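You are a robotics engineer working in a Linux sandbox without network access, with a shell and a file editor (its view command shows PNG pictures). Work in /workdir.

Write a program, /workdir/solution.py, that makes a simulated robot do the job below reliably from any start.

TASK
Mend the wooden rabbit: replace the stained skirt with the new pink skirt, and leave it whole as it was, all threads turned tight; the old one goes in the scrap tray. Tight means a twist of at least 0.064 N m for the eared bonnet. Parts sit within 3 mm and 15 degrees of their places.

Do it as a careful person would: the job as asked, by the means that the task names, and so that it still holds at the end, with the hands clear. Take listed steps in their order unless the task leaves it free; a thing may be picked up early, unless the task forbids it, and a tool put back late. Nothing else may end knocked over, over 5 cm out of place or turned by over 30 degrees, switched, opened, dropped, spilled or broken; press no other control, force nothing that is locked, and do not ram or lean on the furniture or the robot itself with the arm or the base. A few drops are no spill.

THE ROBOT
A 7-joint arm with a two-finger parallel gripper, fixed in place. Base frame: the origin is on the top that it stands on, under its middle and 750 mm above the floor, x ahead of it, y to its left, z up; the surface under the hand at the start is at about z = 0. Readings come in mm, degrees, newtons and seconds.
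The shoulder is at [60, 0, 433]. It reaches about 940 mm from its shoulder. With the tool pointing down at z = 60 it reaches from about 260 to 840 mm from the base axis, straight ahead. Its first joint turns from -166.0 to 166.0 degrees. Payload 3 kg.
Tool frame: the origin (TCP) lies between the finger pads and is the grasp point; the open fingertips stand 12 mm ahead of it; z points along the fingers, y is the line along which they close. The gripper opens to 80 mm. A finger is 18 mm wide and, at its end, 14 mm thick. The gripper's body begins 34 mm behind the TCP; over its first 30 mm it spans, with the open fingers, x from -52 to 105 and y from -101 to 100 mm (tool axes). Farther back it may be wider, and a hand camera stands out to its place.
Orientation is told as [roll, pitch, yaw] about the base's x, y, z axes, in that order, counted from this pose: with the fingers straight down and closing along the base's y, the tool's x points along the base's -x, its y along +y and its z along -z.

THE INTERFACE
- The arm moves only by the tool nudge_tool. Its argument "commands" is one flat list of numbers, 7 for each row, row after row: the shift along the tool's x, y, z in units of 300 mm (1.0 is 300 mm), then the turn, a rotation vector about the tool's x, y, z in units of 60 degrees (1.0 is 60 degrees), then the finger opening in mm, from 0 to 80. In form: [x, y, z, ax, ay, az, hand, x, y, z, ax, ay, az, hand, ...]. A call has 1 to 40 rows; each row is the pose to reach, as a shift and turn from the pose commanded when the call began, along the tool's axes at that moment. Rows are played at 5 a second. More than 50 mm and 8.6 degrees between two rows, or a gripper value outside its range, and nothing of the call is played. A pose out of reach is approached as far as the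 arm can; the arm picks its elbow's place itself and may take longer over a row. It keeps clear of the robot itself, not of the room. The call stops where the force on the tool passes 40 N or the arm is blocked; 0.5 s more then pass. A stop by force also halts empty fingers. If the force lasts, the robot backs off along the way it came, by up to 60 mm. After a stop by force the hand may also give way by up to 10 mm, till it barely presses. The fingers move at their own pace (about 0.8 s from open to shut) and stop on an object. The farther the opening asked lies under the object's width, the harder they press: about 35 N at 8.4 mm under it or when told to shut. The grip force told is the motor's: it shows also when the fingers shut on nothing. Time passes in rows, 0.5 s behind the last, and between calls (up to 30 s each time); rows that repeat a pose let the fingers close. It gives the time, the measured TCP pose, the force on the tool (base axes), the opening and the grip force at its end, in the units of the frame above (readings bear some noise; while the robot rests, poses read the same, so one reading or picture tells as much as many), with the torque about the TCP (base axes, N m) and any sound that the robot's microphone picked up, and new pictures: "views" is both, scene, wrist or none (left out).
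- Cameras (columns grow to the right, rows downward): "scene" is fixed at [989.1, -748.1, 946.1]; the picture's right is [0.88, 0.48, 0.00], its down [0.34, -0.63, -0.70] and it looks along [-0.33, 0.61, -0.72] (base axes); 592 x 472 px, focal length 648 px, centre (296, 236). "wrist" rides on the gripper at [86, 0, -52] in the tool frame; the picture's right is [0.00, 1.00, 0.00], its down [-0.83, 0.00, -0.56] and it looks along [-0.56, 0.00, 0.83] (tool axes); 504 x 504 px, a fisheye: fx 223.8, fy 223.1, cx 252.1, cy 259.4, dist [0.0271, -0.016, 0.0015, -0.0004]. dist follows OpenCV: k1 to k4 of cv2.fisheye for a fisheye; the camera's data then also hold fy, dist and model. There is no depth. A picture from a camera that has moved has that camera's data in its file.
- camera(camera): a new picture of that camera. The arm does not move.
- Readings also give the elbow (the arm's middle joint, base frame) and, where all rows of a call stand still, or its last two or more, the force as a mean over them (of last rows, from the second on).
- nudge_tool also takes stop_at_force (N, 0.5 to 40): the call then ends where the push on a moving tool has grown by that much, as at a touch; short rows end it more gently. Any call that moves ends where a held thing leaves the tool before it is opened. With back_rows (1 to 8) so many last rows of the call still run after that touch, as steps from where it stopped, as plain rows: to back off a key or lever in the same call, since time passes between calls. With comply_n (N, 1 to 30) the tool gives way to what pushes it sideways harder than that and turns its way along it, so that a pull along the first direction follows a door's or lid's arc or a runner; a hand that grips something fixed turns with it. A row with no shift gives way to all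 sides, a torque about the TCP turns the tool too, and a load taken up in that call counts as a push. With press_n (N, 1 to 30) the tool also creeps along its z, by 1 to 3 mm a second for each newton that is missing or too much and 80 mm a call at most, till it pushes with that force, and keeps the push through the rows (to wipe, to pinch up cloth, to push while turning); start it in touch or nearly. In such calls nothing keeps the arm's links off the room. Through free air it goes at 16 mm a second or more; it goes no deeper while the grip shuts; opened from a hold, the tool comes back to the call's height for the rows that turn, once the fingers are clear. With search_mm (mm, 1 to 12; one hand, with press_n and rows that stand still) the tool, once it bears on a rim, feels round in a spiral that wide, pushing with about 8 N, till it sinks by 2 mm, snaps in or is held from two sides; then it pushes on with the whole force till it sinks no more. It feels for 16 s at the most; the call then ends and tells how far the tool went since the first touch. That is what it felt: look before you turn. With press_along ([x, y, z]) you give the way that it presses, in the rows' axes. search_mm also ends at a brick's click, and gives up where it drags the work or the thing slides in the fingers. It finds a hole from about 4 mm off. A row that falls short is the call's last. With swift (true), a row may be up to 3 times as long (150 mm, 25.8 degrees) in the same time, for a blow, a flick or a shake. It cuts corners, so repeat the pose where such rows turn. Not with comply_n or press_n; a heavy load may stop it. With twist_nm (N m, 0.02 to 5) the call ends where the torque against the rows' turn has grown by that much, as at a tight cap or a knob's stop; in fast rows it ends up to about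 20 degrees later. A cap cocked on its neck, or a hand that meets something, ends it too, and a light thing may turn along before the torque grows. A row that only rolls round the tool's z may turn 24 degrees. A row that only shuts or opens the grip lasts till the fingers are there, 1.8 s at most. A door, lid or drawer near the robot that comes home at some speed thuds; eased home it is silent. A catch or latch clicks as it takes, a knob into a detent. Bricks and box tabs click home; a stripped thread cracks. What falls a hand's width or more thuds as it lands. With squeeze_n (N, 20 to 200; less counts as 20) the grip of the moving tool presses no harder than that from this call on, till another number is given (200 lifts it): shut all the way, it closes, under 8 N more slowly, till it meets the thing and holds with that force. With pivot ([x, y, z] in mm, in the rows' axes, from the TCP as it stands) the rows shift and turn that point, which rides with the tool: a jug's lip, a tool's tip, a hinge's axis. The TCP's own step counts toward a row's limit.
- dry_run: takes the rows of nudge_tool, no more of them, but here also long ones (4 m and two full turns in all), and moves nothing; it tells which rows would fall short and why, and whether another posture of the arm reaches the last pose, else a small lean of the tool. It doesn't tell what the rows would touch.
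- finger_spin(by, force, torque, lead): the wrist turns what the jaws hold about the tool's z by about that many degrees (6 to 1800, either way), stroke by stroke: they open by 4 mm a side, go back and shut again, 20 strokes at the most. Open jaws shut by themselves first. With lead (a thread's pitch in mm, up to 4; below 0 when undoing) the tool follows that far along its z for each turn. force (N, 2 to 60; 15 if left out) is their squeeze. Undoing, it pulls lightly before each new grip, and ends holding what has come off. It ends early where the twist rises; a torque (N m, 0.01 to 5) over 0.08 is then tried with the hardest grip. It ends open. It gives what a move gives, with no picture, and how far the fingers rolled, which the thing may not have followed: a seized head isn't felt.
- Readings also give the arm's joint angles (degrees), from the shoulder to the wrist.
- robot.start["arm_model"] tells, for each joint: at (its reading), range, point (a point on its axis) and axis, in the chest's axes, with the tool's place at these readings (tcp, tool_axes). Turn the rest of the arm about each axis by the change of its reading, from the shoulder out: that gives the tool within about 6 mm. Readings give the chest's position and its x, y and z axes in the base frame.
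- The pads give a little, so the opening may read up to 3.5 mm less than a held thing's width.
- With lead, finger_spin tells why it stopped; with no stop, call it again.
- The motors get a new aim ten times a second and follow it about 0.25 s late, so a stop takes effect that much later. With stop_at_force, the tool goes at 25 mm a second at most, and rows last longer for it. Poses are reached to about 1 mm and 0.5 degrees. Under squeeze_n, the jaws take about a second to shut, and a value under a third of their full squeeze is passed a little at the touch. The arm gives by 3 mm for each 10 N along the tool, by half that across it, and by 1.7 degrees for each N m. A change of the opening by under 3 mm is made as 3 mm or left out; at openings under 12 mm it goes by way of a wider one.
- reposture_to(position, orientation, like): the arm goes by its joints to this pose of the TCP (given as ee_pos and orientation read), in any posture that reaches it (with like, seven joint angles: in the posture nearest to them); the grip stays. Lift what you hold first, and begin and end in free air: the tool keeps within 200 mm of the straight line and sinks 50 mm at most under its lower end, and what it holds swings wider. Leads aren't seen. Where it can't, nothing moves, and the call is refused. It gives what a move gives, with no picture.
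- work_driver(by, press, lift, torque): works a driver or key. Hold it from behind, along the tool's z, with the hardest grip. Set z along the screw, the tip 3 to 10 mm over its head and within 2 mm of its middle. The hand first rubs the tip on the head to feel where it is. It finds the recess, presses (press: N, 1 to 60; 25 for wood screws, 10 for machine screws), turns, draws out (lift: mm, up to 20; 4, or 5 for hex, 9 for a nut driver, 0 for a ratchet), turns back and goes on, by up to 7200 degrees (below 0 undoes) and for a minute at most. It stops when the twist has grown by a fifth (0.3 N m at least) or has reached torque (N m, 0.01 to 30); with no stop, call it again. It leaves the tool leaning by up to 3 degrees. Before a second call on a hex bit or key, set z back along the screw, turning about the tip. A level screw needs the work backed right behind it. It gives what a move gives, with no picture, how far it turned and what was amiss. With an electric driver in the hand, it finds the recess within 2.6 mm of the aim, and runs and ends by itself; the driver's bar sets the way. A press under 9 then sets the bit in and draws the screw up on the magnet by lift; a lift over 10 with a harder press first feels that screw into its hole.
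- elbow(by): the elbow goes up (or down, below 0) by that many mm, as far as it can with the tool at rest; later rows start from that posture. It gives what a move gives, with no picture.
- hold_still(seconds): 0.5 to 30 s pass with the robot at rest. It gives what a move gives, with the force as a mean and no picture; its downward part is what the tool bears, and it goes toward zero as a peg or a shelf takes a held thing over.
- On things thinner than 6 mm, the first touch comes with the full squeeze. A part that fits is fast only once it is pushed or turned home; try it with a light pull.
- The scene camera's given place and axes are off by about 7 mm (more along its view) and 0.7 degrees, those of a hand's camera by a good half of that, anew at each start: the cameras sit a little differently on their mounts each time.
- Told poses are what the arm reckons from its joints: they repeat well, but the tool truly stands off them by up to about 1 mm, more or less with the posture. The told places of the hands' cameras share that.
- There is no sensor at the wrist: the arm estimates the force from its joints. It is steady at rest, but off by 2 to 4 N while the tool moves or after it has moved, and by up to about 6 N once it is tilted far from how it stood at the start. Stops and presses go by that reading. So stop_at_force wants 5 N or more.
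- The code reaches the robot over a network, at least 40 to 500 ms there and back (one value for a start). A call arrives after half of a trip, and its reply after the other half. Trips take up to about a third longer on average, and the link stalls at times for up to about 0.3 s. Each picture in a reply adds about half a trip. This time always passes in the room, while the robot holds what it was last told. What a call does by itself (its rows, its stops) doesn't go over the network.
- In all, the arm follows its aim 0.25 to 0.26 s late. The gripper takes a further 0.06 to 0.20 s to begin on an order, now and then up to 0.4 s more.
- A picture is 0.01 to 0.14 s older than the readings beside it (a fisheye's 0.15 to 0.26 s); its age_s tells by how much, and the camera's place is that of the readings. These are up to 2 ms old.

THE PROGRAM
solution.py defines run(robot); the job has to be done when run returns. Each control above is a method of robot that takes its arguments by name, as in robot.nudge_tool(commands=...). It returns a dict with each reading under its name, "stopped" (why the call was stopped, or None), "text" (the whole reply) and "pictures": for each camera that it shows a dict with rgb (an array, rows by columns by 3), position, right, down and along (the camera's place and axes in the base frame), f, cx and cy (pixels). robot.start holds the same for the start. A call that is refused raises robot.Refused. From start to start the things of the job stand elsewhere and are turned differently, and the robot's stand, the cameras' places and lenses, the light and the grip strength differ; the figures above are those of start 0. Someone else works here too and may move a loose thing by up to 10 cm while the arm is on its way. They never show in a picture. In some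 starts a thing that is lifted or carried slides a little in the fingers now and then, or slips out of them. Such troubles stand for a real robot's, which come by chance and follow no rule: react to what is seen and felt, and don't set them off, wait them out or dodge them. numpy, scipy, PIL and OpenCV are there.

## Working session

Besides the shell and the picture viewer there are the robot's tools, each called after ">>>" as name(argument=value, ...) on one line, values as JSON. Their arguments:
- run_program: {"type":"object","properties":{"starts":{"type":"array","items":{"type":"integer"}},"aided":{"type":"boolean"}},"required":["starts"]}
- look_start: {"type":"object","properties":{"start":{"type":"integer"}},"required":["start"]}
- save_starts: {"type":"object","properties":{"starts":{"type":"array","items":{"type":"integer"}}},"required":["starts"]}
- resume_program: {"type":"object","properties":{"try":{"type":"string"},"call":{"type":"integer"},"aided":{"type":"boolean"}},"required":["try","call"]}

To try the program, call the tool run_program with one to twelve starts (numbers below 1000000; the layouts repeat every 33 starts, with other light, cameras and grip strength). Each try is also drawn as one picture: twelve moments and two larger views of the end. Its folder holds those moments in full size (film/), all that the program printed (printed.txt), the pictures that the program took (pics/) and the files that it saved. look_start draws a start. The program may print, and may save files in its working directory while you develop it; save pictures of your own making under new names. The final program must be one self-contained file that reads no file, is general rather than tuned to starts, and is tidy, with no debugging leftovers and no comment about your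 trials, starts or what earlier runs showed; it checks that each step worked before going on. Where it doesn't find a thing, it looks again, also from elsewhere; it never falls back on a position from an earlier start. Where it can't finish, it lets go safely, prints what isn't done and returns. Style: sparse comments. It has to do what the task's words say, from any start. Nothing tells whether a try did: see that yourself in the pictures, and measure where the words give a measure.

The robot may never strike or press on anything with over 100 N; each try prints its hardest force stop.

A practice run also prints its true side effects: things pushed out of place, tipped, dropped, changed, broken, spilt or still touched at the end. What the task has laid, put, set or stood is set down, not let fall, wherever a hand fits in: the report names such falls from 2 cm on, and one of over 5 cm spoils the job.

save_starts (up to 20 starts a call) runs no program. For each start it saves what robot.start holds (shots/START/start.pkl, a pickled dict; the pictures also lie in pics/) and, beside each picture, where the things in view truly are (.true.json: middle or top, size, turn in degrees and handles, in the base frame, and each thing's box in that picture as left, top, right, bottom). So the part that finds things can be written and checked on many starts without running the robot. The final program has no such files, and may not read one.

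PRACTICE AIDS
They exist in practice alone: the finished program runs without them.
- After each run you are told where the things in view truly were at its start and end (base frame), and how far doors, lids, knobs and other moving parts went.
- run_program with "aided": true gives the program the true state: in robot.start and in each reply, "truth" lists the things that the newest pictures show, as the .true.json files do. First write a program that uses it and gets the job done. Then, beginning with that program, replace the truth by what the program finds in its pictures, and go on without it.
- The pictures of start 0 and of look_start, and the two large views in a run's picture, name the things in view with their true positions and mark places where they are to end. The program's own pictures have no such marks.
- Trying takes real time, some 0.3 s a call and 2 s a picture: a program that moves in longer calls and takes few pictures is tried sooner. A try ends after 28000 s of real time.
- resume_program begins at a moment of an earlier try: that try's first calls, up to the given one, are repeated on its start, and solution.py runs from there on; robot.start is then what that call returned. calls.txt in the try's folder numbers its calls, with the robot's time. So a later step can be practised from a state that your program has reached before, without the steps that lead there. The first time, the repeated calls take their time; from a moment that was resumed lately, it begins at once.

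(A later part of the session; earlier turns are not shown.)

```bash
cd /workdir; cat src/80_job.py
```

```text
# ---------------------------------------------------------------- the job

PITCH, THREAD, PRESS = 1.0, 1080, 1.3
FEELERS = [np.zeros(3), *(1.6 * ray(np.arange(0, 360, 60))), *(3.1 * ray(np.arange(15, 360, 30)))]


class Job(Scout):
    """`wrong` is the lowest part that has to come off the rod, `turns` how many degrees the bonnet is screwed on."""

    def __init__(self, robot):
        super().__init__(robot)
        self.wrong, self.turns = None, THREAD
        self.upset = self.fit_grip = self.scrapped = self.tight = self.checked = False

    def work(self):
        for _ in range(30):
            try:
                while self.step():
                    pass
                return
            except Trouble as trouble:
                print(f"{trouble}; trying again")
                if self.way and not self.lost and not isinstance(trouble, Slip):
                    self.failed.append(self.way.q)
                self.upset, self.way = True, None
        raise Trouble("too much went wrong")

    def step(self):
        """Does what comes next; tells whether there was anything to do."""
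        if self.upset:
            self.recover()
        elif not self.stack:
            self.survey()
            self.wrong = self.stack[1]
        elif self.lost:
            self.find(self.lost[0])
        elif self.held and self.fit_grip and self.held.name == "stained skirt":
            self.scrap()
        elif self.held and self.fit_grip and self.held.name == self.next_part():
            self.put_on()
        elif self.held:
            self.park()
        elif self.wrong in self.stack:
            self.take_off(self.stack[-1])
        elif self.next_part():
            self.fetch(self.named(self.next_part()))
        elif not self.tight:
            self.tighten()
        elif not self.checked:
            self.inspect()
        else:
            return False
        return True

    def next_part(self):
        if self.wrong in self.stack or len(self.stack) > len(ORDER):
            return None
        return ORDER[len(self.stack) - 1] if self.scrapped else "stained skirt"

    def recover(self):
        """Sees whether the part is still in the hand, and takes the hand up into free air."""
        arm = self.arm
        arm.wait(1)
        if self.held and arm.width < arm.least:
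            self.lost.append(self.held)
            self.held = None
        if not self.held:
            arm.least = -1
            arm.fingers(max(arm.opening, 66))
        if arm.p[2] < ABOVE - 3:
            arm.reach(at(arm.p, ABOVE), force=9)
        self.upset = False

    def find(self, thing):
        if thing.name in ("stand", "tray"):
            self.find_fixture(thing)
        elif self.find_part(thing) and self.wrong not in self.stack:
            self.wrong = thing
        self.lost.remove(thing)

    def pinch(self, name, width):
        self.arm.fingers(0)
        if abs(self.arm.width - width) > 4 if width else self.arm.width < 4:
            raise Trouble(f"the fingers missed the {name}")

    def grasp(self, part, fit_grip=True):
        """Shuts the fingers on the part, which they centre."""
        arm = self.arm
        try:
            self.pinch(part.name, fit_grip and PARTS[part.name].width)
        except Trouble:
            self.lost += [part] * (part in self.loose)
            raise
        across = arm.tool[:, 1]
        part.shift(at(across, 0) * (across @ (arm.tcp - part.middle)))
        (self.stack if part in self.stack else self.loose).remove(part)
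        self.held, self.grip, self.fit_grip = part, Grip.of(part, arm.tcp, arm.tool), fit_grip
        arm.least = 0.5 * arm.width
        self.wrong = None if part is self.wrong else self.wrong

    def put(self, onto, pose):
        """Counts the held part as standing at the pose."""
        self.adopt([self.held], [pose])
        onto.append(self.held)
        self.held, self.arm.least = None, -1

    def descend(self, grip, part, slide=0, thing=None):
        """Goes down to just over the grip on the part, which lies as the thing does that is measured on the way."""
        arm, thing = self.arm, thing or part
        for stage in (0, 1):
            before = thing.copy()
            self.locate([thing])
            if part is not thing:
                part.shift(thing.p - before.p)
            way = table_way(grip, part, slide=slide)
            arm.move(at(way.p[stage], arm.p[2]), way.R[0])
            arm.reach(way.p[1] if stage == 0 else way.p[2] + 3 * UP if part is thing else way.p[2] + 12 * UP)
        return way

    def lift_away(self, slide=0):
        arm = self.arm
        if slide:
            arm.reach(arm.p + 4 * UP - slide * ahead(arm.R))
        arm.reach(at(arm.p, 80))
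        arm.move(at(arm.p, HOVER))

    def fetch(self, part):
        arm, others = self.arm, self.besides(part)
        ways = [] if part.name == "stained skirt" else self.fit_ways(part, others, self.onward_ways(part))
        fit_grip = bool(ways) and ways[0].cost < 22 or part.name == "stained skirt" and part.tilt < 1
        if not (fit_grip and ways):
            ways = self.free_ways(part, others)
        grip, _, slide = self.go(ways).choice
        arm.fingers(PARTS[part.name].opening if fit_grip else 76)
        way = self.descend(grip, part, slide)
        if arm.feel(way.p[2], step=1.5, force=5):
            arm.move(arm.p + 0.7 * UP)
        self.grasp(part, fit_grip)
        self.lift_away(slide)

    def park(self):
        arm, part = self.arm, self.held
        self.check_grip(self.look())
        ways = self.parking_ways(part, self.grip, *self.reserve(part)) if self.fit_grip else self.regrip_ways(part, self.grip)
        planned = self.go(ways or self.parking_ways(part, self.grip))
        self.check_grip(self.look())
        pose = landing(part, self.grip, np.degrees(np.arctan2(-arm.R[2, 2], arm.R[2, 0])) + np.arange(-6, 7))[1]
        pose.shift(at(planned.choice[1].middle, 0), turn(bearing(ahead(arm.R)) * UP))
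        p, R = self.grip.on(pose)
        arm.move(at(p, HOVER), R)
        arm.lower(p, 8)
        self.put(self.loose, stood_up(pose) if pose.tilt < 70 else pose)
        self.lost += [part] * (pose.tilt > 5)
        arm.fingers(PARTS[part.name].opening if self.fit_grip else 76)
        self.lift_away()
        if not self.lost:
            self.locate([part])

    def scrap(self):
        arm, part, tray = self.arm, self.held, self.named("tray")
        self.check_grip(self.look())
        ways = self.tray_ways(part, self.grip)
        self.fit_grip = bool(ways)
        pose = self.go(ways).choice[1].copy()
        self.descend(self.grip, pose, thing=tray)
        arm.lower(self.grip.on(pose)[0], 8)
        self.put(self.loose, stood_up(pose, TRAY_FLOOR))
        arm.fingers(63)
        self.lift_away()
        self.locate([part], slack=18)
        self.scrapped = True

    def over_rod(self, part, grips=None, spins=(0,)):
        """Takes the hand over the rod, measuring the rabbit on the way. Gives the way down and its choices."""
        arm = self.arm
        grip, facing, window = self.go(self.rod_ways(part, grips, spins)).choice
        facing -= self.stand.facing
        if not self.held:
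            arm.fingers(PARTS[part.name].opening)
        for stage in (0, 1):
            view = self.look()
            if self.held and stage == 0:
                self.fit_grip = self.check_grip(view) and self.held.tilt < 25
                if not self.fit_grip:
                    raise Trouble(f"the {part.name} has slid in the fingers")
                grip = self.grip
            self.locate(self.stack, view)
            way = rod_way(part.name, grip, self.stand, facing + self.stand.facing, window)
            arm.move(way.p[stage], way.R[0])
            if stage == 0:
                arm.reach(way.p[1])
        return way

    def screw(self, angle, roll, window, lift=-PRESS):
        """Turns the gripped bonnet in strokes. Pressing on it keeps the stand from turning along.

        The hand's roll, which is told back, stays within a quarter turn of `window`."""
        arm, bonnet, sense = self.arm, self.stack[-1], np.sign(angle)
        while angle:
            if 90 + sense * (window - roll) < min(abs(angle), 30):
                arm.fingers(PARTS["bonnet"].opening)
                arm.roll(-180 * sense, rate=20)
                roll -= 180 * sense
                self.pinch("bonnet", PARTS["bonnet"].width)
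            stroke = sense * min(abs(angle), 100 + sense * (window - roll))
            arm.roll(stroke, lift, PITCH, 8 if abs(angle) > 60 else 3)
            arm.p = arm.p - lift * UP
            bonnet.shift(PITCH * stroke / 360 * UP, turn(stroke * UP), bonnet.p)
            angle, roll, self.turns = angle - stroke, roll + stroke, self.turns - stroke
        return roll

    def grip_bonnet(self):
        way = self.over_rod(self.stack[-1])
        self.arm.reach(way.p[2] + PITCH * (THREAD - self.turns) / 360 * UP)
        self.arm.settle()
        self.pinch("bonnet", PARTS["bonnet"].width)
        self.tight = self.checked = False
        return way

    def leave_rod(self, way):
        self.arm.reach(at(self.arm.p, ABOVE))
        self.arm.move(way.p[0], way.R[0])

    def take_off(self, part):
        arm = self.arm
        if part.name != "bonnet":
            way = self.over_rod(part)
            arm.reach(way.p[-1])
            self.grasp(part)
            return self.leave_rod(way)
        way = self.grip_bonnet()
        roll = self.screw(max(self.turns - 35, 0), 0, way.choice[2])
        self.screw(self.turns + 20, roll, way.choice[2], PRESS)
        self.turns, low, wrong = 0, arm.p, self.wrong
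        self.grasp(part)
        stuck = arm.feel(at(low, ABOVE), step=2, force=7) and arm.feel(at(low, ABOVE), step=2, force=5)
        lifted = [thing.copy().shift((arm.tcp[2] - low[2]) * UP) for thing in self.stack]
        view = self.look()
        if stuck or self.match([view], lifted, NUDGED / 8)[0] > self.match([view], self.stack, NUDGED / 8)[0]:
            arm.move(low, step=2)
            self.put(self.stack, Thing(part.name, at(self.stand.p, PARTS[part.name].seat), part.facing))
            self.wrong, self.turns = wrong, 30
            raise Trouble("the bonnet is still on its thread")
        self.leave_rod(way)

    def thread(self, p):
        """Feels the held part's hole onto the rod; at p the part would stand on the rod's tip."""
        arm = self.arm
        arm.settle()
        for offset in FEELERS:
            arm.move(p + offset + 4 * UP)
            arm.feel(p + offset - 10 * UP, step=1.5, force=5)
            if arm.tcp[2] < p[2] - 4:
                return offset
            arm.move(at(arm.p, p[2] + 4))
        self.fit_grip = False
        raise Trouble(f"the {self.held.name} would not go onto the rod")

    def put_on(self):
        arm, part = self.arm, self.held
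        self.check_grip(self.look())
        spins = ANY_SIDE if part.name in ROUND else (0,)
        if not self.rod_ways(part, [self.grip], spins):
            self.fit_grip = False
            return
        way = self.over_rod(part, [self.grip], spins)
        _, facing, window = way.choice
        offset = self.thread(self.grip.on(Thing(part.name, at(self.stand.p, ROD), facing))[0])
        pose = Thing(part.name, at(self.stand.p, PARTS[part.name].seat), facing)
        if part.name == "bonnet":
            rise = PITCH * THREAD / 360 * UP
            arm.lower(way.p[2] + offset + rise)
            self.put(self.stack, pose.shift(rise))
            self.screw(40 - THREAD, 0, window)
        else:
            for p, R in zip(way.p[2:-1], way.R[2:-1]):
                arm.reach(p + offset, R, force=9, squeeze_n=20 if part.name == "pink skirt" else 200)
            arm.lower(way.p[-1] + offset)
            self.put(self.stack, pose)
        arm.fingers(PARTS[part.name].opening)
        self.leave_rod(way)
        self.measure_top()

    def measure_top(self):
        """Measures the rabbit's top part and the rest of it, each by itself."""
        view, top = self.look(), self.stack[-1:]
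        for group, play in ((self.stack[:-1], UPRIGHT), (top, ON_ROD * (0, 0, 0, 0, 0, top[0].name not in ROUND))):
            top[0].p = at(self.stand.p, top[0].p[2])
            score, trial = self.match([view], group, play)
            self.adopt(group, trial if score else group)

    def tighten(self):
        """Turns the bonnet home. It is tight once it drags the whole rabbit round against the table's friction."""
        way, bonnet = self.grip_bonnet(), self.stack[-1]
        facing, owed = self.stand.facing, THREAD - self.turns
        owed += wrap(bonnet.facing - facing - owed, 180) * (owed > 0)
        self.screw(-max(owed, 0) - 11, 0, way.choice[2])
        self.arm.fingers(PARTS["bonnet"].opening)
        self.leave_rod(way)
        self.turns = THREAD
        for thing in self.stack[:-1]:
            thing.shift(0, turn(-5 * UP), thing.p)
        self.measure_top()
        self.tight = wrap(facing - self.stand.facing) > 5.5
        if not self.tight:
            raise Trouble("the bonnet is not tight yet")

    def inspect(self):
        """Looks at the rabbit from all sides; a part that sits askew has to be put on again."""
        views = self.tour(at(self.stand.p, 90), (BESIDE,) * 3, 90)
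        for group in (self.stack, self.stack[:1]):
            score, trial = self.match(views, group, UPRIGHT)
            self.adopt(group, trial if score else group)
        for part in [part for part in self.stack[:1:-1] if part.name not in ROUND]:
            score, pose = self.seated(views, part)
            if score and (abs(wrap(pose.facing - self.stand.facing)) > 11 or abs(pose.p[2] - PARTS[part.name].seat) > 2.5):
                self.wrong, part.R = part, pose.R
        self.checked = True
        self.arm.reach(self.arm.p + 60 * UP) if self.wrong is None else None

    def give_up(self):
        """Sets down what the hand holds, if it can, and tells what is left undone."""
        try:
            self.recover()
            if self.held:
                self.fit_grip = False
                self.park()
        except Trouble as trouble:
            print(f"The hand could not be cleared: {trouble}.")
        on = [part.name for part in self.stack[1:]]
        undone = [f"the {name} is not on the rabbit" for name in ORDER if name not in on]
        undone += ["the stained skirt is not in the tray"] * (not self.scrapped) + ["the bonnet is not tight"] * (not self.tight)
        print("Not done: " + ("; ".join(undone) or "the rabbit has not been checked") + ".")


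def run(robot):
    job = Job(robot)
    try:
        job.work()
    except Trouble as trouble:
        print(f"Giving up: {trouble}.")
        job.give_up()
```

```bash
cd /workdir; cat src/00_head.py src/50_ways.py src/60_bench.py
```

```text
"""Mend the wooden rabbit: take it apart, swap the stained skirt for the pink one, rebuild it."""
import copy
from dataclasses import dataclass, replace
from itertools import product

import cv2
import numpy as np
from scipy import ndimage
from scipy.spatial.transform import Rotation

UP = np.array([0.0, 0.0, 1.0])
DOWN = np.diag([-1.0, 1.0, -1.0])
CAMERA = np.array([86.0, 0, -52])
CAMERA_AXES = np.array([[0, 1, 0], [-0.828, 0, -0.561], [-0.561, 0, 0.828]])


class Trouble(Exception):
    """A step that did not work out."""


def unit(v):
    return v / np.maximum(np.linalg.norm(v, axis=-1, keepdims=True), 1e-9)


def wrap(angle, period=360):
    return (angle + period / 2) % period - period / 2


def ray(heading):
    h = np.radians(heading)
    return np.stack([np.cos(h), np.sin(h), 0 * h], -1)


def bearing(v):
    return np.degrees(np.arctan2(v[1], v[0]))


def at(p, z):
    return np.array([p[0], p[1], z], float)


def turn(rotvec):
    return Rotation.from_rotvec(rotvec, degrees=True).as_matrix()


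def rotvec(R):
    return Rotation.from_matrix(R).as_rotvec(degrees=True)


def aim(heading, dip):
    """Tool axes for fingers that point along a heading, dip degrees below level, camera on top."""
    u, d = ray(heading), np.radians(dip)
    z = u * np.cos(d) - UP * np.sin(d)
    x = u * np.sin(d) + UP * np.cos(d)
    return np.stack([x, np.cross(z, x), z], -1)


# ---------------------------------------------------------------- grips and ways

ROD, ABOVE, HOVER, TRAY_FLOOR = 171, 217, 150, 4
ORDER = ("pink skirt", "bodice", "collar", "head", "bonnet")
ANY_SIDE = range(0, 360, 15)


@dataclass
class Handling:
    """How a part is handled on the rod: `dips` gives the TCP's height over its foot for each dip of the fingers."""
    seat: float
    width: float
    opening: float
    sides: list
    dips: dict
    skew_cost: float
    waist: float
    safe_tilt: float


def about(*angles):
    return [side + angle for side in (0, 180) for angle in angles]


PARTS = {
    "stained skirt": Handling(22, 54.7, 76, ANY_SIDE, {20: 21}, 0, waist=21, safe_tilt=38),
    "pink skirt": Handling(22, 54.7, 76, ANY_SIDE, {33: 21}, 0, waist=21, safe_tilt=38),
    "bodice": Handling(72, 49.5, 72, about(-20, -10, 0, 10, 20), {40: 28}, 2, waist=27, safe_tilt=24),
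    "collar": Handling(110, 43, 66, ANY_SIDE, {45: 15.5}, 0, waist=5, safe_tilt=40),
    "head": Handling(120, 44, 70, about(-30, -15, 0, 15, 30), dict.fromkeys((45, 60, 75, 90), 21.5), 0.7, waist=21, safe_tilt=14),
    "bonnet": Handling(161, 6, 50, about(90), {90: 39}, 0, waist=15, safe_tilt=42)}


@dataclass(eq=False)
class Grip:
    """The tool's place and axes in a part's own axes."""
    p: np.ndarray
    R: np.ndarray
    cost: float = 0

    @staticmethod
    def of(part, p, R):
        return Grip((p - part.p) @ part.R, part.R.T @ R)

    def on(self, part):
        return part.p + part.R @ self.p, part.R @ self.R


GRIPS = {name: [Grip(height * UP, aim(side, dip), part.skew_cost * (wrap(side, 180) / 20) ** 2)
                for side in part.sides for dip, height in part.dips.items()] for name, part in PARTS.items()}


def ahead(R):
    return np.cross(UP, R[:, 1])


def lowest(dip):
    """The TCP's height at which the hand meets the table."""
    return np.interp(dip, (20, 30, 34, 38, 60, 90, 116, 120), (34.4, 23.9, 19.3, 15.5, 15.1, 13, 16, 22))


def landing(part, grip, dips=range(21, 121, 2)):
    """The held part's most nearly upright pose on the table, with its cost, among the hand's dips."""
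    options = []
    for dip in dips:
        pose = part.resting(np.zeros(3), aim(0, dip) @ grip.R.T)
        drop = max(lowest(dip) - grip.on(pose)[0][2], 0)
        lean = pose.tilt / PARTS[part.name].safe_tilt
        options.append((drop + min(3 * lean ** 2, 7 + lean / 2), pose.shift(drop * UP)))
    return min(options, key=lambda option: option[0])


def free_grips(part, cramped):
    """Grips on a part that lies or stands anyhow, to set it down again as nearly upright as can be.

    In a cramped place it is taken with the fingertips, with the hand rolled, or a skirt by its band."""
    handling, lying = PARTS[part.name], 25 < part.tilt < 155
    headings = bearing(part.R[:, 2]) + np.array(about(-12, 0, 12)) if lying else part.facing + np.array(handling.sides)
    waists = [handling.dips[90] if part.name == "bonnet" and not lying else handling.waist] + [44] * (cramped and "skirt" in part.name)
    extras = [(6, 0), (6, -12), (6, 12)] if cramped else [(0, 0)]
    points, grips = SURFACES[part.name] @ part.R.T + part.p, []
    for heading, dip, waist, (back, roll) in product(headings, (33, 45, 55, 65, 78, 90, 100, 110, 117), waists, extras):
        R, p = aim(heading, dip) @ turn(roll * UP), part.p + part.R[:, 2] * waist
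        back = max(back, (lowest(dip) + abs(roll) / 1.5 + points[:, 2].min() + 1 - p[2]) / -R[2, 2])
        if back < 16 and ((points - p) @ R[:, 2]).min() + back > -32:
            grips.append(Grip.of(part, p - back * R[:, 2], R))
            grips[-1].cost = landing(part, grips[-1], range(21, 121, 4))[0] + (back / 8) ** 2 + 5 * abs(R[:, 1] @ part.R[:, 2])
    return grips


def make_way(choice, cost, poses):
    return Way(choice, cost, *(np.array(column) for column in zip(*poses)))


def table_way(grip, part, cost=0, slide=0):
    """Straight down to a part's place; with `slide`, down behind it and then level."""
    p, R = grip.on(part)
    back = p - slide * ahead(R)
    poses = [(at(back, HOVER), R), (back + (4 if slide else 55) * UP, R), (p, R)]
    return make_way((grip, part, slide), cost + bool(slide), poses)


def rod_way(name, grip, stand, facing, window=0, cost=0):
    """From a lookout behind the rod, over it, and down to the part's seat.

    For the bonnet the hand goes on to roll a quarter turn to either side of the angle `window`."""
    seat = PARTS[name].seat
    p, R = grip.on(Thing(name, at(stand.p, seat), facing))
    top = at(p, ABOVE)
    poses = [(top - (70 if R[2, 2] > -0.9 else 60) * ahead(R), R), (top, R)]
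    if name == "bonnet":
        poses += [(p, turn(angle * UP) @ R) for angle in (0, window, window - 90, window, window + 90)]
    elif name == "pink skirt":
        # Steeply held, the camera would meet the rod: the hand swivels flat about the pads on the way down.
        flat = turn(R[:, 1] * (np.degrees(np.arcsin(-R[2, 2])) - 20))
        pads = at(p, seat + 12.5)
        low = pads + flat @ (p - pads)
        poses += [(at(p, 135), R), (at(low, 95), flat @ R), (low, flat @ R)]
    else:
        poses += [((top + p) / 2, R), (p, R)]
    return make_way((grip, facing, window), cost + grip.cost, poses)


# ---------------------------------------------------------------- where things are, and where they can go

def cheapest(ways):
    return sorted(ways, key=lambda way: way.cost)


class Bench:
    """The rabbit as it stands (`stack`), the things on the table (`loose`) and the part in the hand."""

    def __init__(self, arm, room):
        self.arm, self.room, self.planner = arm, room, Planner(arm, room)
        self.stack, self.loose, self.held, self.grip = [], [], None, None

    @property
    def stand(self):
        return self.stack[0]

    @property
    def things(self):
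        return self.stack + self.loose

    def named(self, name):
        return next(thing for thing in [*self.things, self.held] if thing and thing.name == name)

    def besides(self, part):
        return [thing for thing in self.things if thing.name != part.name]

    def floor(self, p):
        """The point under p on the table, in the tray or on the stand's base."""
        return at(p, TRAY_FLOOR * (self.named("tray").footprint(p) < 0) + 9 * (self.stand.footprint(p) < 0))

    def rod_ways(self, part, grips=None, spins=(0,)):
        """Ways to the part's seat. A round part may be spun from the way it should face."""
        facing = part.facing if part in self.stack else self.stand.facing
        windows = (-60, 0, 60) if part.name == "bonnet" else (0,)
        ways = [rod_way(part.name, grip, self.stand, facing + spin, window, 6 * (spin and part.name == "collar"))
                for grip in grips or GRIPS[part.name] for spin in spins for window in windows]
        others = [thing for thing in self.loose if thing.name != part.name]
        return self.planner.rank(ways, others, PARTS[part.name].opening, self.stack)

    def table_ways(self, part, costs, others, opening=None):
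        """Ways to a part on the table, for the grips that have a cost."""
        ways = [table_way(grip, part, cost, slide) for grip, cost in costs.items() for slide in (0, 45)]
        return self.planner.rank(ways, others, opening or PARTS[part.name].opening, limit=50 + len(ways) // 30)

    def free_ways(self, part, others):
        ways = []
        for cramped in (False, True):
            if not ways or ways[0].cost > 10:
                ways = cheapest(ways + self.table_ways(part, {grip: grip.cost for grip in free_grips(part, cramped)}, others, 76))
        return ways

    def onward_ways(self, part):
        """For each grip, its ways to the rod."""
        onward = {}
        for way in self.rod_ways(part):
            onward.setdefault(way.choice[0], []).append(way)
        return onward

    def fit_ways(self, part, others, onward):
        """Ways to an upright part with a grip that also takes it onto the rod."""
        if part.tilt > 1 or not onward:
            return []
        if part.name == "pink skirt":
            return self.table_ways(part, dict.fromkeys(GRIPS[part.name], 0), others)
        costs = {grip: ways[0].cost for grip, ways in onward.items()}
        ways = self.table_ways(part, {**dict.fromkeys(GRIPS[part.name] * (part.name == "collar"), 12), **costs}, others)
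        for way in ways:
            way.cost += min((np.abs(rod.q[0] - way.q[0])[:6].max() for rod in onward.get(way.choice[0], ())), default=0) / 120
        return cheapest(ways)

    def tray_ways(self, part, grip):
        """Ways to set the part into the tray; the hand may have to be steeper than it holds the part."""
        tray, ways = self.named("tray"), []
        for dip in (45, 55, 70, 90):
            cost, pose = landing(part, grip, [dip])
            for heading in ANY_SIDE if pose.tilt < PARTS[part.name].safe_tilt else ():
                ways.append(table_way(grip, pose.copy().shift(at(tray.p, TRAY_FLOOR), turn(heading * UP)), cost / 2))
        return self.planner.rank(ways, self.besides(part), 64)

    def parking_ways(self, part, grip, reserved=(), booked=()):
        """Ways to bare places where the part is out of the reserved ways and clear of the booked places."""
        others, pose = self.besides(part), landing(part, grip)[1]
        space = self.room.inland[::3, ::3] - part.radius
        places = self.room.grid[::3, ::3][space > 12]
        beside = np.min([thing.footprint(places) for thing in [*others, *booked]], 0) - part.radius
        spheres = np.vstack([self.planner.sweep(way) for way in reserved] + [[(0, 0, 999, 0)]])
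        level = np.maximum(np.linalg.norm(places[:, None, :2] - spheres[:, :2], axis=-1) - part.radius, 0)
        gap = (np.hypot(level, np.maximum(spheres[:, 2] - part.height, 0)) - spheres[:, 3]).min(1)
        costs = (tightness(gap) + tightness(beside) / 2 + 3 * np.exp(-space[space > 12] / 35)
                 + np.linalg.norm(places - self.stand.p, axis=1) / 200)
        picks = np.argsort(costs + 1e6 * ((gap < 4) | (beside < 8)))[:min(200, ((gap >= 4) & (beside >= 8)).sum())]
        ways = [table_way(grip, pose.copy().shift(places[i], turn(heading * UP)), costs[i])
                for i in picks for heading in range(i % 2 * 15, 360, 30)]
        return self.planner.rank(ways, others, PARTS[part.name].opening, load=part.radius, limit=80)

    def regrip_ways(self, part, grip):
        """Ways to set the part down where it can be taken with a better grip."""
        others, onward, ways, tried = self.besides(part), self.onward_ways(part), [], []
        for way in self.parking_ways(part, grip):
            pose = way.choice[1]
            if len(tried) > 30 or len(ways) > 8:
                break
            if any(np.linalg.norm(pose.p - old.p) < 40 and abs(wrap(pose.facing - old.facing)) < 40 for old in tried):
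                continue
            tried.append(pose)
            if pose.tilt > PARTS[part.name].safe_tilt:
                then = self.free_ways(part.resting(at(pose.middle, 0), aim(bearing(pose.R[:, 2]), 0)), others)
            elif part.name == "stained skirt":
                then = self.free_ways(stood_up(pose), others)
            else:
                then = self.fit_ways(stood_up(pose), others, onward)
            ways += [replace(way, cost=way.cost + after.cost) for after in then[:1]]
        return cheapest(ways)

    def reserve(self, current):
        """The ways that later steps need, and places booked for the parts that come off after the current one."""
        pink, stained = self.named("pink skirt"), self.named("stained skirt")
        rods = {part: self.rod_ways(part)[:1] for part in dict.fromkeys([*self.stack[1:], current, pink])}
        ways, booked = [way for best in rods.values() for way in best], []
        if stained in self.stack:
            bare = [self.stand, *(thing for thing in self.loose if thing is not pink)]
            ways += self.tray_ways(stained, GRIPS[stained.name][0])[:1]
            ways += (self.fit_ways(pink, bare, rods[pink]) or self.free_ways(pink, bare))[:1]
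            for part in self.stack[2:]:
                for rod in rods[part]:
                    for way in self.parking_ways(part, rod.choice[0], ways, booked)[:1]:
                        ways.append(way)
                        booked.append(way.choice[1])
        return ways, booked


def stood_up(pose, level=0):
    """The part as it stands once it has rocked onto its foot."""
    axis = pose.R[:, 2]
    upright = Thing(pose.name, at(pose.p, level))
    upright.R = turn(unit(np.cross(axis, UP)) * pose.tilt) @ pose.R
    return upright
```

```bash
cd /workdir; cat src/70_look.py src/12_shapes.py dev/tail.py
```

```text
# ---------------------------------------------------------------- keeping track of things

# Places for the hand camera to look from: how far beside the thing, and how high.
HIGH, LOW, NEAR, BESIDE = ((120, 620), (300, 600)), ((110, 428), (240, 413)), ((130, 225), (170, 205)), ((180, 300),)
GAZES = ((0, 90), (0, 105), (180, 55), (180, 40), (90, 60), (270, 60))
# How freely a fit may shift (mm) and turn (degrees) a thing.
UPRIGHT, NUDGED, TUMBLED = np.array([8, 8, 0, 0, 0, 10]), np.array([8, 8, 0, 0, 0, 3]), np.array([5, 5, 2, 10, 10, 10])
IN_HAND, ON_ROD = np.array([3, 0.5, 3, 0.7, 4, 5]), np.array([0.5, 0.5, 2, 0, 0, 10])


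class Scout(Bench):
    def __init__(self, robot):
        self.robot, arm = robot, Arm(robot)
        super().__init__(arm, Room(np.zeros(3), np.array(robot.start["pictures"]["scene"]["position"])))
        self.first = View(robot.start["pictures"]["wrist"], arm.cast), arm.tcp, arm.tool
        self.lost, self.way, self.failed = [], None, []

    def go(self, ways):
        """Takes the hand to the beginning of the best of the ways that it can get to."""
        def cost(way):
            return way.cost + sum(6 * np.exp(-np.abs(way.q - q).max() / 20) for q in self.failed if q.shape == way.q.shape)

        for self.way in sorted(ways, key=cost)[:15]:
            goal, load = self.way.q[0], 45 * bool(self.held)
            route = load and self.planner.route(goal, self.things, load, True) or self.planner.route(goal, self.things, load)
            try:
                for q in route or ():
                    self.arm.reposture(q)
            except self.robot.Refused:
                continue
            if route:
                return self.way
        raise Trouble("the arm finds no clear way")

    def tour(self, centre, tiers, spread=330):
        """One view from each of the tiers, so that they show as much as can be of the place round the centre."""
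        arm, (first, p, R) = self.arm, self.first
        ways = []
        for tier in set(tiers):
            for side, (reach, height), (spin, dip) in product(range(0, 360, 30), tier, GAZES):
                tool, lens = aim(side + spin, dip), at(centre, height) + reach * ray(side)
                ways.append(make_way((lens, tier), 0, [(lens - tool @ CAMERA, tool)]))
        ways = self.planner.rank(ways, self.things, load=45 * bool(self.held), limit=300)
        probes = (square(420, 60).reshape(-1, 1, 3) + np.outer((40, 150, 260), UP)).reshape(-1, 3) * spread / 330
        need = np.exp(-(np.linalg.norm(probes[:, :2] + 0.3 * spread * unit(centre[:2]), axis=1) / spread) ** 2)
        probes += centre
        sights = [first.sample(first.open, (probes[None] - way.p[0]) @ way.R[0] @ R.T + p)[1][0]
                  * unit(way.choice[0] - probes)[:, 2] ** 2 for way in ways]
        taken, views = [], []

        def cost(way, sight, tier):
            novelty = min((np.linalg.norm(way.choice[0] - old.choice[0]) / min(200, 1.5 * spread)
                           + np.linalg.norm(rotvec(way.R[0] @ old.R[0].T)) / 90 for old in taken), default=0)
            travel = np.abs(way.q[0] - arm.q).max() / 150 + np.linalg.norm(way.q[0] - arm.q) / 400
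            strain = 6 * np.exp(-arm.kin.margin(way.q[0]) / 7)
            return 9 * (way.choice[1] != tier) + travel + strain - novelty - 6 * sight @ need / need.sum()

        for tier in tiers:
            for way, sight in zip(ways, sights):
                way.cost = cost(way, sight, tier)
            taken.append(self.go(ways))
            need *= 1 - 0.6 * next(sight for way, sight in zip(ways, sights) if way is taken[-1])
            views.append(self.look())
        return views

    def scene(self):
        picture = self.robot.camera(camera="scene")["pictures"]["scene"]
        return View(picture, colour_cast(picture))

    def survey(self):
        """Finds the rabbit, the pink skirt and the tray, corrects the hand camera's mount and maps the rest."""
        rabbit = [Thing("stand", np.zeros(3))] + [Thing(name, PARTS[name].seat * UP) for name in ("stained skirt", *ORDER[1:])]
        pink, tray = Thing("pink skirt", np.zeros(3)), Thing("tray", np.zeros(3))
        views, mount = [self.first[0]], self.arm.mount
        for attempt in range(3):
            search([self.scene()], rabbit, np.zeros(3), 950)
            self.room = self.planner.room = Room(rabbit[0].p, self.room.lens)
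            views += self.tour(rabbit[0].p, (HIGH,) * 4 + (LOW,) * 3)
            reach = 450 + 200 * attempt
            if search(views, rabbit, rabbit[0].p, reach - 300) > 0.24 and search(views, [pink], rabbit[0].p, reach, rabbit) > 0.24:
                fit(views, [rabbit, [pink]], UPRIGHT, mount=mount, windows=(8, 5, 4, 3))
                if search(views, [tray], rabbit[0].p, reach, [*rabbit, pink]) > 0.4:
                    if fit(views, [rabbit, [pink], [tray]], UPRIGHT, mount=mount, windows=(4, 3, 2)).min() > 0.5:
                        self.stack, self.loose = rabbit, [pink, tray]
                        self.room.chart(views, [rabbit[0], pink, tray])
                        return
            views, mount[:] = [], 0
        raise Trouble("the rabbit, the pink skirt and the tray were not all found")

    def look(self):
        view = self.arm.look()
        if self.held:
            self.held.R = self.arm.tool @ self.grip.R.T
            self.held.p = self.arm.tcp - self.held.R @ self.grip.p
        return view

    def hiders(self, group):
        names = [thing.name for thing in group]
        return [thing for thing in [*self.things, self.held] if thing and thing.name not in names]

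    def match(self, views, group, play, windows=(8, 5, 3, 2), frame=np.eye(3)):
        """Fits copies of the group to the views. Gives them with a score from 0 to 2, by outline and by colour."""
        trial, others = [thing.copy() for thing in group], self.hiders(group)
        outline = fit(views, [trial], play, others, windows=windows, frame=frame)[0]
        colour = resemblance(views, trial, others)[0]
        return (outline + colour) * (outline > 0.5 and colour > 0.15), trial

    @staticmethod
    def adopt(group, trial):
        for thing, new in zip(group, trial):
            thing.p, thing.R = new.p, new.R

    def locate(self, group, view=None, play=NUDGED, slack=10):
        """Measures the group's place from here; it counts as lost if it isn't about where it was."""
        score, trial = self.match([view or self.look()], group, play, (10, 6, 3, 2))
        if not score or np.linalg.norm(trial[0].p - group[0].p) > slack:
            self.lost.append(group[0])
            raise Trouble(f"the {group[0].name} is not where it was")
        self.adopt(group, trial)

    def find_fixture(self, thing):
        """Looks for the rabbit or the tray round where it was."""
        group = self.stack if thing is self.stand else [thing]
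        views = self.tour(thing.p, (LOW,) * 3, 220)
        trial = [member.copy() for member in group]
        search(views, trial, thing.p, 200, self.hiders(group))
        score, trial = self.match(views, trial, UPRIGHT)
        if not score:
            raise Trouble(f"the {thing.name} is not in sight")
        self.adopt(group, trial)

    def seated(self, views, part):
        """The score and pose of the part on its seat, facing the way that is most like the views."""
        seat = at(self.stand.p, PARTS[part.name].seat)
        axes = [part.R] if part.name in ROUND and part.tilt < 1 else attitudes(part, [0], 30)
        trials = likest(views, part, [seat], axes, self.hiders([part]), 0, 1)
        rivals = [trial for trial in trials if abs(wrap(trial.facing - trials[0].facing)) > 90]
        score, (pose,) = max((self.match(views, [trial], ON_ROD, (5, 3, 2)) for trial in trials[:2] + rivals[:1]), key=lambda m: m[0])
        return score, pose

    def dropped(self, views, part, centre, reach):
        """The score and rough pose of the part on the table, however it lies."""
        places = [self.floor(p) for p in sightings(views, part, centre, reach, 10) if self.room.inland[self.room.cells(p)] > -20]
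        axes = [*attitudes(part, [0], 120), *attitudes(part, [95], 90)]
        trials = likest(views, part, places[:5], axes, self.hiders([part]), 16, 4)
        return max(((resemblance(views, [trial], self.hiders([part]))[0], trial) for trial in trials[:1]), default=(0, part))

    def lying(self, views, part):
        """The score and pose of a part whose place on the table is roughly known."""
        place, others, matches = self.floor(part.middle), self.hiders([part]), []
        tilts = (90, 110) if part.name in ROUND or part.name == "bonnet" else (35, 65, 90, 115, 145)
        for group, count in (([0], 3), ([180] * (part.name not in ("bonnet", "collar")), 2), (tilts, 6)):
            trials = likest(views, part, [place], attitudes(part, group, 30), others, 9, 3)
            matches += [self.match(views, [trial], TUMBLED) for trial in trials[:count]]
        score, (pose,) = max(matches, key=lambda m: m[0])
        if pose.tilt < 10 or pose.tilt > 170 and part.name == "collar":
            score, (pose,) = self.match(views, [Thing(part.name, self.floor(pose.middle), pose.facing)], UPRIGHT, (4, 3, 2))
        return score, pose

    def find_part(self, part):
        """Looks for a part that has dropped or been moved. Tells whether it is on the rod."""
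        if part in self.loose:
            self.loose.remove(part)
        centre, views = at(part.middle, 0), []
        next_up = len(self.stack) <= len(ORDER) and PARTS[part.name].seat == PARTS[ORDER[len(self.stack) - 1]].seat
        for tiers, reach in (((LOW,) * 3, 220), ((HIGH,) * 3 + (LOW,) * 2, 480)):
            views += self.tour(centre, tiers, min(reach, 330))
            score, stack = self.match(views, self.stack, NUDGED)
            self.adopt(self.stack, stack if score else self.stack)
            on_rod, seated = self.seated(views, part) if next_up else (0, part)
            like, rough = self.dropped(views, part, centre, reach)
            if on_rod and resemblance(views, [seated], self.stack)[0] > 0.8 * like:
                self.adopt([part], [seated])
                self.stack.append(part)
                return True
            if like > 0.2:
                self.loose.append(rough)
                try:
                    score, pose = self.lying(self.tour(at(rough.middle, 0), (NEAR,) * 3, 60), rough)
                finally:
                    self.loose.remove(rough)
                if score:
                    self.adopt([part], [pose])
                    self.loose.append(part)
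                    return False
        raise Trouble(f"the {part.name} is not in sight")

    def check_grip(self, view):
        """Measures how the held part sits in the fingers; tells whether that could be seen."""
        tool = self.arm.tool
        score, trial = self.match([view], [self.held], IN_HAND, (12, 8, 4, 3), np.stack([ahead(tool), tool[:, 1], UP], 1))
        if score:
            self.adopt([self.held], trial)
            self.grip = Grip.of(self.held, self.arm.tcp, tool)
        return bool(score)


# ---------------------------------------------------------------- the things of the job

TABLE, GREEN, GREY, WHITE, PINK, BLUE, YELLOW, STAINED, BEIGE, SLATE, PURPLE, DARK, STEEL = range(13)
# Logarithms of red to green, of blue to green, and of the brightness to the table's.
TONES = {TABLE: (0.26, -0.37, 0), GREEN: (-0.39, -0.44, -0.45), GREY: (0.05, -0.04, 0), WHITE: (0.02, -0.05, 0.4),
         PINK: (0.39, 0.1, 0), BLUE: (-0.42, 0.3, -0.1), YELLOW: (0.1, -0.44, 0), STAINED: (0.19, -0.06, -0.2),
         BEIGE: (0.07, -0.16, 0), SLATE: (-0.04, 0.02, -0.35)}


def drum(colour, low, high, foot, top=None):
    flare = 0 if top is None else top - foot
    return colour, low * UP, np.diag([1.0, 1, high - low]), (foot ** 2, 2 * foot * flare, flare ** 2), (0, 1)


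def blob(colour, centre, radii, spin=(0, 0, 0), span=(-1, 1)):
    return colour, np.array(centre, float), turn(spin) * radii, (1, 0, -1), span


def pair(colour, centre, radii, spin=(0, 0, 0)):
    return [blob(colour, np.multiply(centre, (1, s, 1)), radii, np.multiply(spin, (s, 1, s))) for s in (1, -1)]


def slat(centre, radii, spin):
    return SLATE, np.array(centre, float), turn(spin) * radii, (1, 0, 0), (-1, 1)


def bore(height):
    return drum(DARK, -0.05, height + 0.05, 3.4)


def skirt(cloth, band):
    return [drum(cloth, 0, 14, 28), drum(cloth, 14, 38.3, 28, 20.1), drum(band, 38.3, 50, 17.4), bore(50)]


# Solids in each thing's own axes: x to its front, z up from the middle of its foot.
SHAPES = {
    "stand": [drum(GREEN, 0, 9.2, 52), drum(GREY, 9, 22, 18.6), *pair(GREY, (25.5, 11.8, 16.8), (18.2, 8.4, 5)),
              drum(STEEL, 22, 169.3, 3), drum(STEEL, 169.3, 171, 3, 2.2)],
    "stained skirt": skirt(STAINED, BEIGE),
    "pink skirt": skirt(PINK, WHITE),
    "bodice": [drum(BLUE, 0, 26.8, 16, 17.8), drum(BLUE, 26.8, 38, 17.8, 12.6), bore(38),
               *pair(BLUE, (0, 19.6, 28.2), (6.6, 5.9, 7)),
               *pair(GREY, (6, 21.2, 20.2), (4.8, 4.3, 13.5), (0, -31, 0)),
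               *pair(GREY, (16.8, 14.9, 11.6), (10.4, 5.3, 3.5), (0, 0, -36))],
    "collar": [drum(WHITE, 0, 10, 21.2), bore(10)],
    "head": [blob(GREY, (0, 0, 20.7), (22.7, 22.7, 22.7), span=(-0.912, 0.85)), bore(40),
             blob(WHITE, (17.9, 0, 15.6), (12.5, 11.8, 9.2)), blob(PINK, (29.3, 0, 15), (2.3, 3, 2.5)),
             *pair(DARK, (18.4, 9.4, 27.7), (2.6, 2.6, 2.6))],
    "bonnet": [drum(YELLOW, 0, 3.1, 27), drum(PURPLE, 3.1, 7.9, 15.6), drum(YELLOW, 7.9, 17.4, 14.8),
               drum(YELLOW, 17.4, 21.5, 14.8, 11.9), *pair(GREY, (0, 9.4, 42), (3.6, 6.9, 24.7), (-9, 0, 0)),
               *pair(PINK, (2.1, 9.7, 43.7), (2, 4.3, 18), (-9, 0, 0))],
    "tray": [slat((0, 0, 2), (2, 50, 59), (0, 90, 0)),
             *(slat((0, y, 11), (12, 2.5, 59), (0, 90, 0)) for y in (-48.5, 48.5)),
             *(slat((x, 0, 11), (2.5, 12, 49), (90, 0, 0)) for x in (-58.5, 58.5))],
}
SIZES = {"stand": (52, 171), "stained skirt": (28, 50), "pink skirt": (28, 50), "bodice": (29, 38),
         "collar": (22, 10), "head": (31, 40), "bonnet": (27, 66), "tray": (78, 22)}
ROUND = ("stained skirt", "pink skirt", "collar")


def surface(shape):
    rings = [(ray(np.arange(0, 360, 20)) * np.sqrt(max(a + b * z + c * z * z, 0)) + z * UP) @ axes.T + centre
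             for _, centre, axes, (a, b, c), span in shape for z in np.linspace(*span, 7)]
    return np.vstack(rings)


SURFACES = {name: surface(shape) for name, shape in SHAPES.items()}


class Thing:
    def __init__(self, name, p, facing=0):
        self.name, self.shape = name, SHAPES[name]
        self.radius, self.height = SIZES[name]
        self.colour = self.shape[0][0]
        self.reach = np.hypot(self.radius, self.height / 2) + 1
        self.p, self.R = np.array(p, float), turn(facing * UP)

    @property
    def middle(self):
        return self.p + self.R[:, 2] * self.height / 2

    @property
    def facing(self):
        return bearing(self.R[:, 0])

    @property
    def tilt(self):
        return float(np.degrees(np.arccos(np.clip(self.R[2, 2], -1, 1))))

    def cage(self):
        ring = ray(np.arange(0, 360, 30)) * self.radius
        return np.vstack([ring, ring + self.height * UP]) @ self.R.T + self.p

    def footprint(self, points):
        """How far beside the thing the points lie."""
        x, y, _ = np.moveaxis((points - self.middle) @ turn(self.facing * UP), -1, 0)
        return np.maximum(np.abs(x) - 60, np.abs(y) - 50) if self.name == "tray" else np.hypot(x, y) - self.radius

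    def distance(self, points):
        x, y, z = np.moveaxis((points - self.p) @ self.R, -1, 0)
        if self.name == "tray":
            return np.hypot(np.abs(np.maximum(np.abs(x) - 58.5, np.abs(y) - 48.5)), np.maximum(z - 20.5, 0)) - 1.5
        bulk = [(52, 10), (42, 22), (3, 171)] if self.name == "stand" else [(self.radius, self.height)]
        return np.min([np.hypot(np.maximum(np.hypot(x, y) - radius, 0), np.maximum(np.maximum(z - height, -z), 0))
                       for radius, height in bulk], 0)

    def shift(self, by, spin=np.eye(3), pivot=0):
        self.p, self.R = spin @ (self.p - pivot) + pivot + by, spin @ self.R
        return self

    def copy(self):
        return copy.copy(self)

    def resting(self, place, R):
        """A copy with the axes R, its middle over the place and its lowest point at the place's height."""
        thing = self.copy()
        thing.p, thing.R = place - at(R[:, 2] * self.height / 2, (SURFACES[self.name] @ R[2]).min()), R
        return thing


# ======== DEV ========
import pickle as _pk, sys as _sys, time as _time, traceback as _tb
np.set_printoptions(precision=1,suppress=True,linewidth=200)
_N={'rabbit stand':'stand','pink skirt':'pink skirt','stained skirt':'stained skirt','blue bodice':'bodice','ruff collar':'collar','wooden rabbit head':'head','eared bonnet':'bonnet'}
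_LOG=open('log.txt','w'); _SHOTS=[]; _S={'truth':{}, 'job':None,'t':0}
def _log(*a): print('%5.0f'%_S['t'],*a,file=_LOG,flush=True)
def _note(reply):
    _S['t']=reply.get('time',_S['t'])
    if reply.get('pictures'):
        _S['truth']={}
        for t in reply.get('truth') or []:
            n=_N.get(t['name'])
            if n:
                f=t['yaw']-90; off={'bodice':4.0,'head':3.7}.get(n,0)
                _S['truth'][n]=(at(np.array(t['centre'])-off*ray(f)*(t['tilt']<15),t['foot_top_z'][0]),f,t['tilt'],np.array(t['centre']))
def _err(th):
    t=_S['truth'].get(th.name)
    if not t: return '%s at %s f%.0f'%(th.name,th.p,th.facing)
    return '%s at %s err %s f %.0f df %.0f tilt %.0f/%.0f'%(th.name,np.round(th.p).astype(int),at(th.middle,th.p[2])-t[0] if t[2]<15 else th.middle-t[3],t[1],wrap(th.facing-t[1]),th.tilt,t[2])
class _Robot:
    def __init__(s,r): s.r=r; s.start=r.start; s.Refused=r.Refused; s.n=0
    def __getattr__(s,k):
        def f(**kw):
            try: r=getattr(s.r,k)(**kw)
            except s.r.Refused as e: s.n+=1; _log('    #%d REFUSED'%s.n,k,str(e)[:200],np.round(_S['job'].arm.q),np.round(kw.get('like',0))); raise
            s.n+=1; _note(r)
            extra=[l for l in r['text'].split('\n') if any(w in l for w in ('sound','out of reach','heard'))]
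            if k in('nudge_tool','reposture_to'):
                _log('    #%d'%s.n,k[:5],len(kw.get('commands',[]))//7,'f%d'%kw['stop_at_force'] if 'stop_at_force' in kw else '',r['ee_pos'],'F',r['force'],'Tz',r['ft_torque'][2],'w',r['width'],np.round(r['joint angles']).astype(int),(r['stopped'] or '').replace('the force on the tool changed','FSTOP|').split('|')[0][:70],*extra)
            if k=='camera':
                j=_S['job']; _SHOTS.append(dict(n=s.n,p=j.arm.tcp,R=j.arm.tool,q=j.arm.q,width=j.arm.width,pictures=r['pictures'],truth=r.get('truth'),mount=j.arm.mount.copy(),cast=j.arm.cast,stack=[t.copy() for t in j.stack],loose=[t.copy() for t in j.loose],held=j.held and j.held.copy(),grip=j.grip))
                _log('    #%d picture %d'%(s.n,len(_SHOTS)-1))
            return r
        return f
_match=Scout.match
def _match2(self,views,group,play,*a,**k):
    sc,tr=_match(self,views,group,play,*a,**k)
    _log('  match%d %.2f mv %s'%(len(views),sc,tr[0].p-group[0].p),_err(tr[0])); return sc,tr
Scout.match=_match2
_search=search
def search(views,group,*a,**k):
    r=_search(views,group,*a,**k); _log('  search %.2f'%r,_err(group[0])); return r
def _wrap(cls,name):
    f=getattr(cls,name)
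    def g(self,*a,**k):
        _log(name.upper(),*[x.name for x in a if isinstance(x,Thing)],'held' if self.held else '',self.held.name if self.held else '','cpu %.0f'%_time.process_time())
        try: return f(self,*a,**k)
        except Trouble as e: _log('TROUBLE in',name,repr(e)); raise
    setattr(cls,name,g)
for _n in ('survey','take_off','park','scrap','fetch','put_on','recover','thread','find','lying','seated','tighten','inspect','give_up'):
    if hasattr(Job,_n): _wrap(Job,_n)
_go=Scout.go
def _go2(self,ways):
    if not ways: _log('  no ways')
    w=_go(self,ways); _log('  went way %d of %d cost %.1f heading %.0f dip %.0f dq %s'%([x is w for x in ways].index(True),len(ways),w.cost,bearing(ahead(w.R[0])),np.degrees(np.arctan2(-w.R[0][2,2],w.R[0][2,0])),np.round(self.arm.q-w.q[0]).astype(int))); return w
Scout.go=_go2
_init=Job.__init__
def _init2(self,robot): _S['job']=self; _init(self,robot)
Job.__init__=_init2
_run=run
def run(robot):
    _note(robot.start)
    try: _run(_Robot(robot))
    finally:
        j=_S['job']; _pk.dump(dict(shots=[{k:([(t.name,t.p,t.R) for t in v] if k in('stack','loose') else (v and (v.name,v.p,v.R)) if k=='held' else (v and (v.p,v.R)) if k=='grip' else v) for k,v in s.items()} for s in _SHOTS],room=(j.room.grid,j.room.heights,j.room.inland>0),start=robot.start),open('shots.pkl','wb'))
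        _log('END cpu %.0f'%_time.process_time())
```

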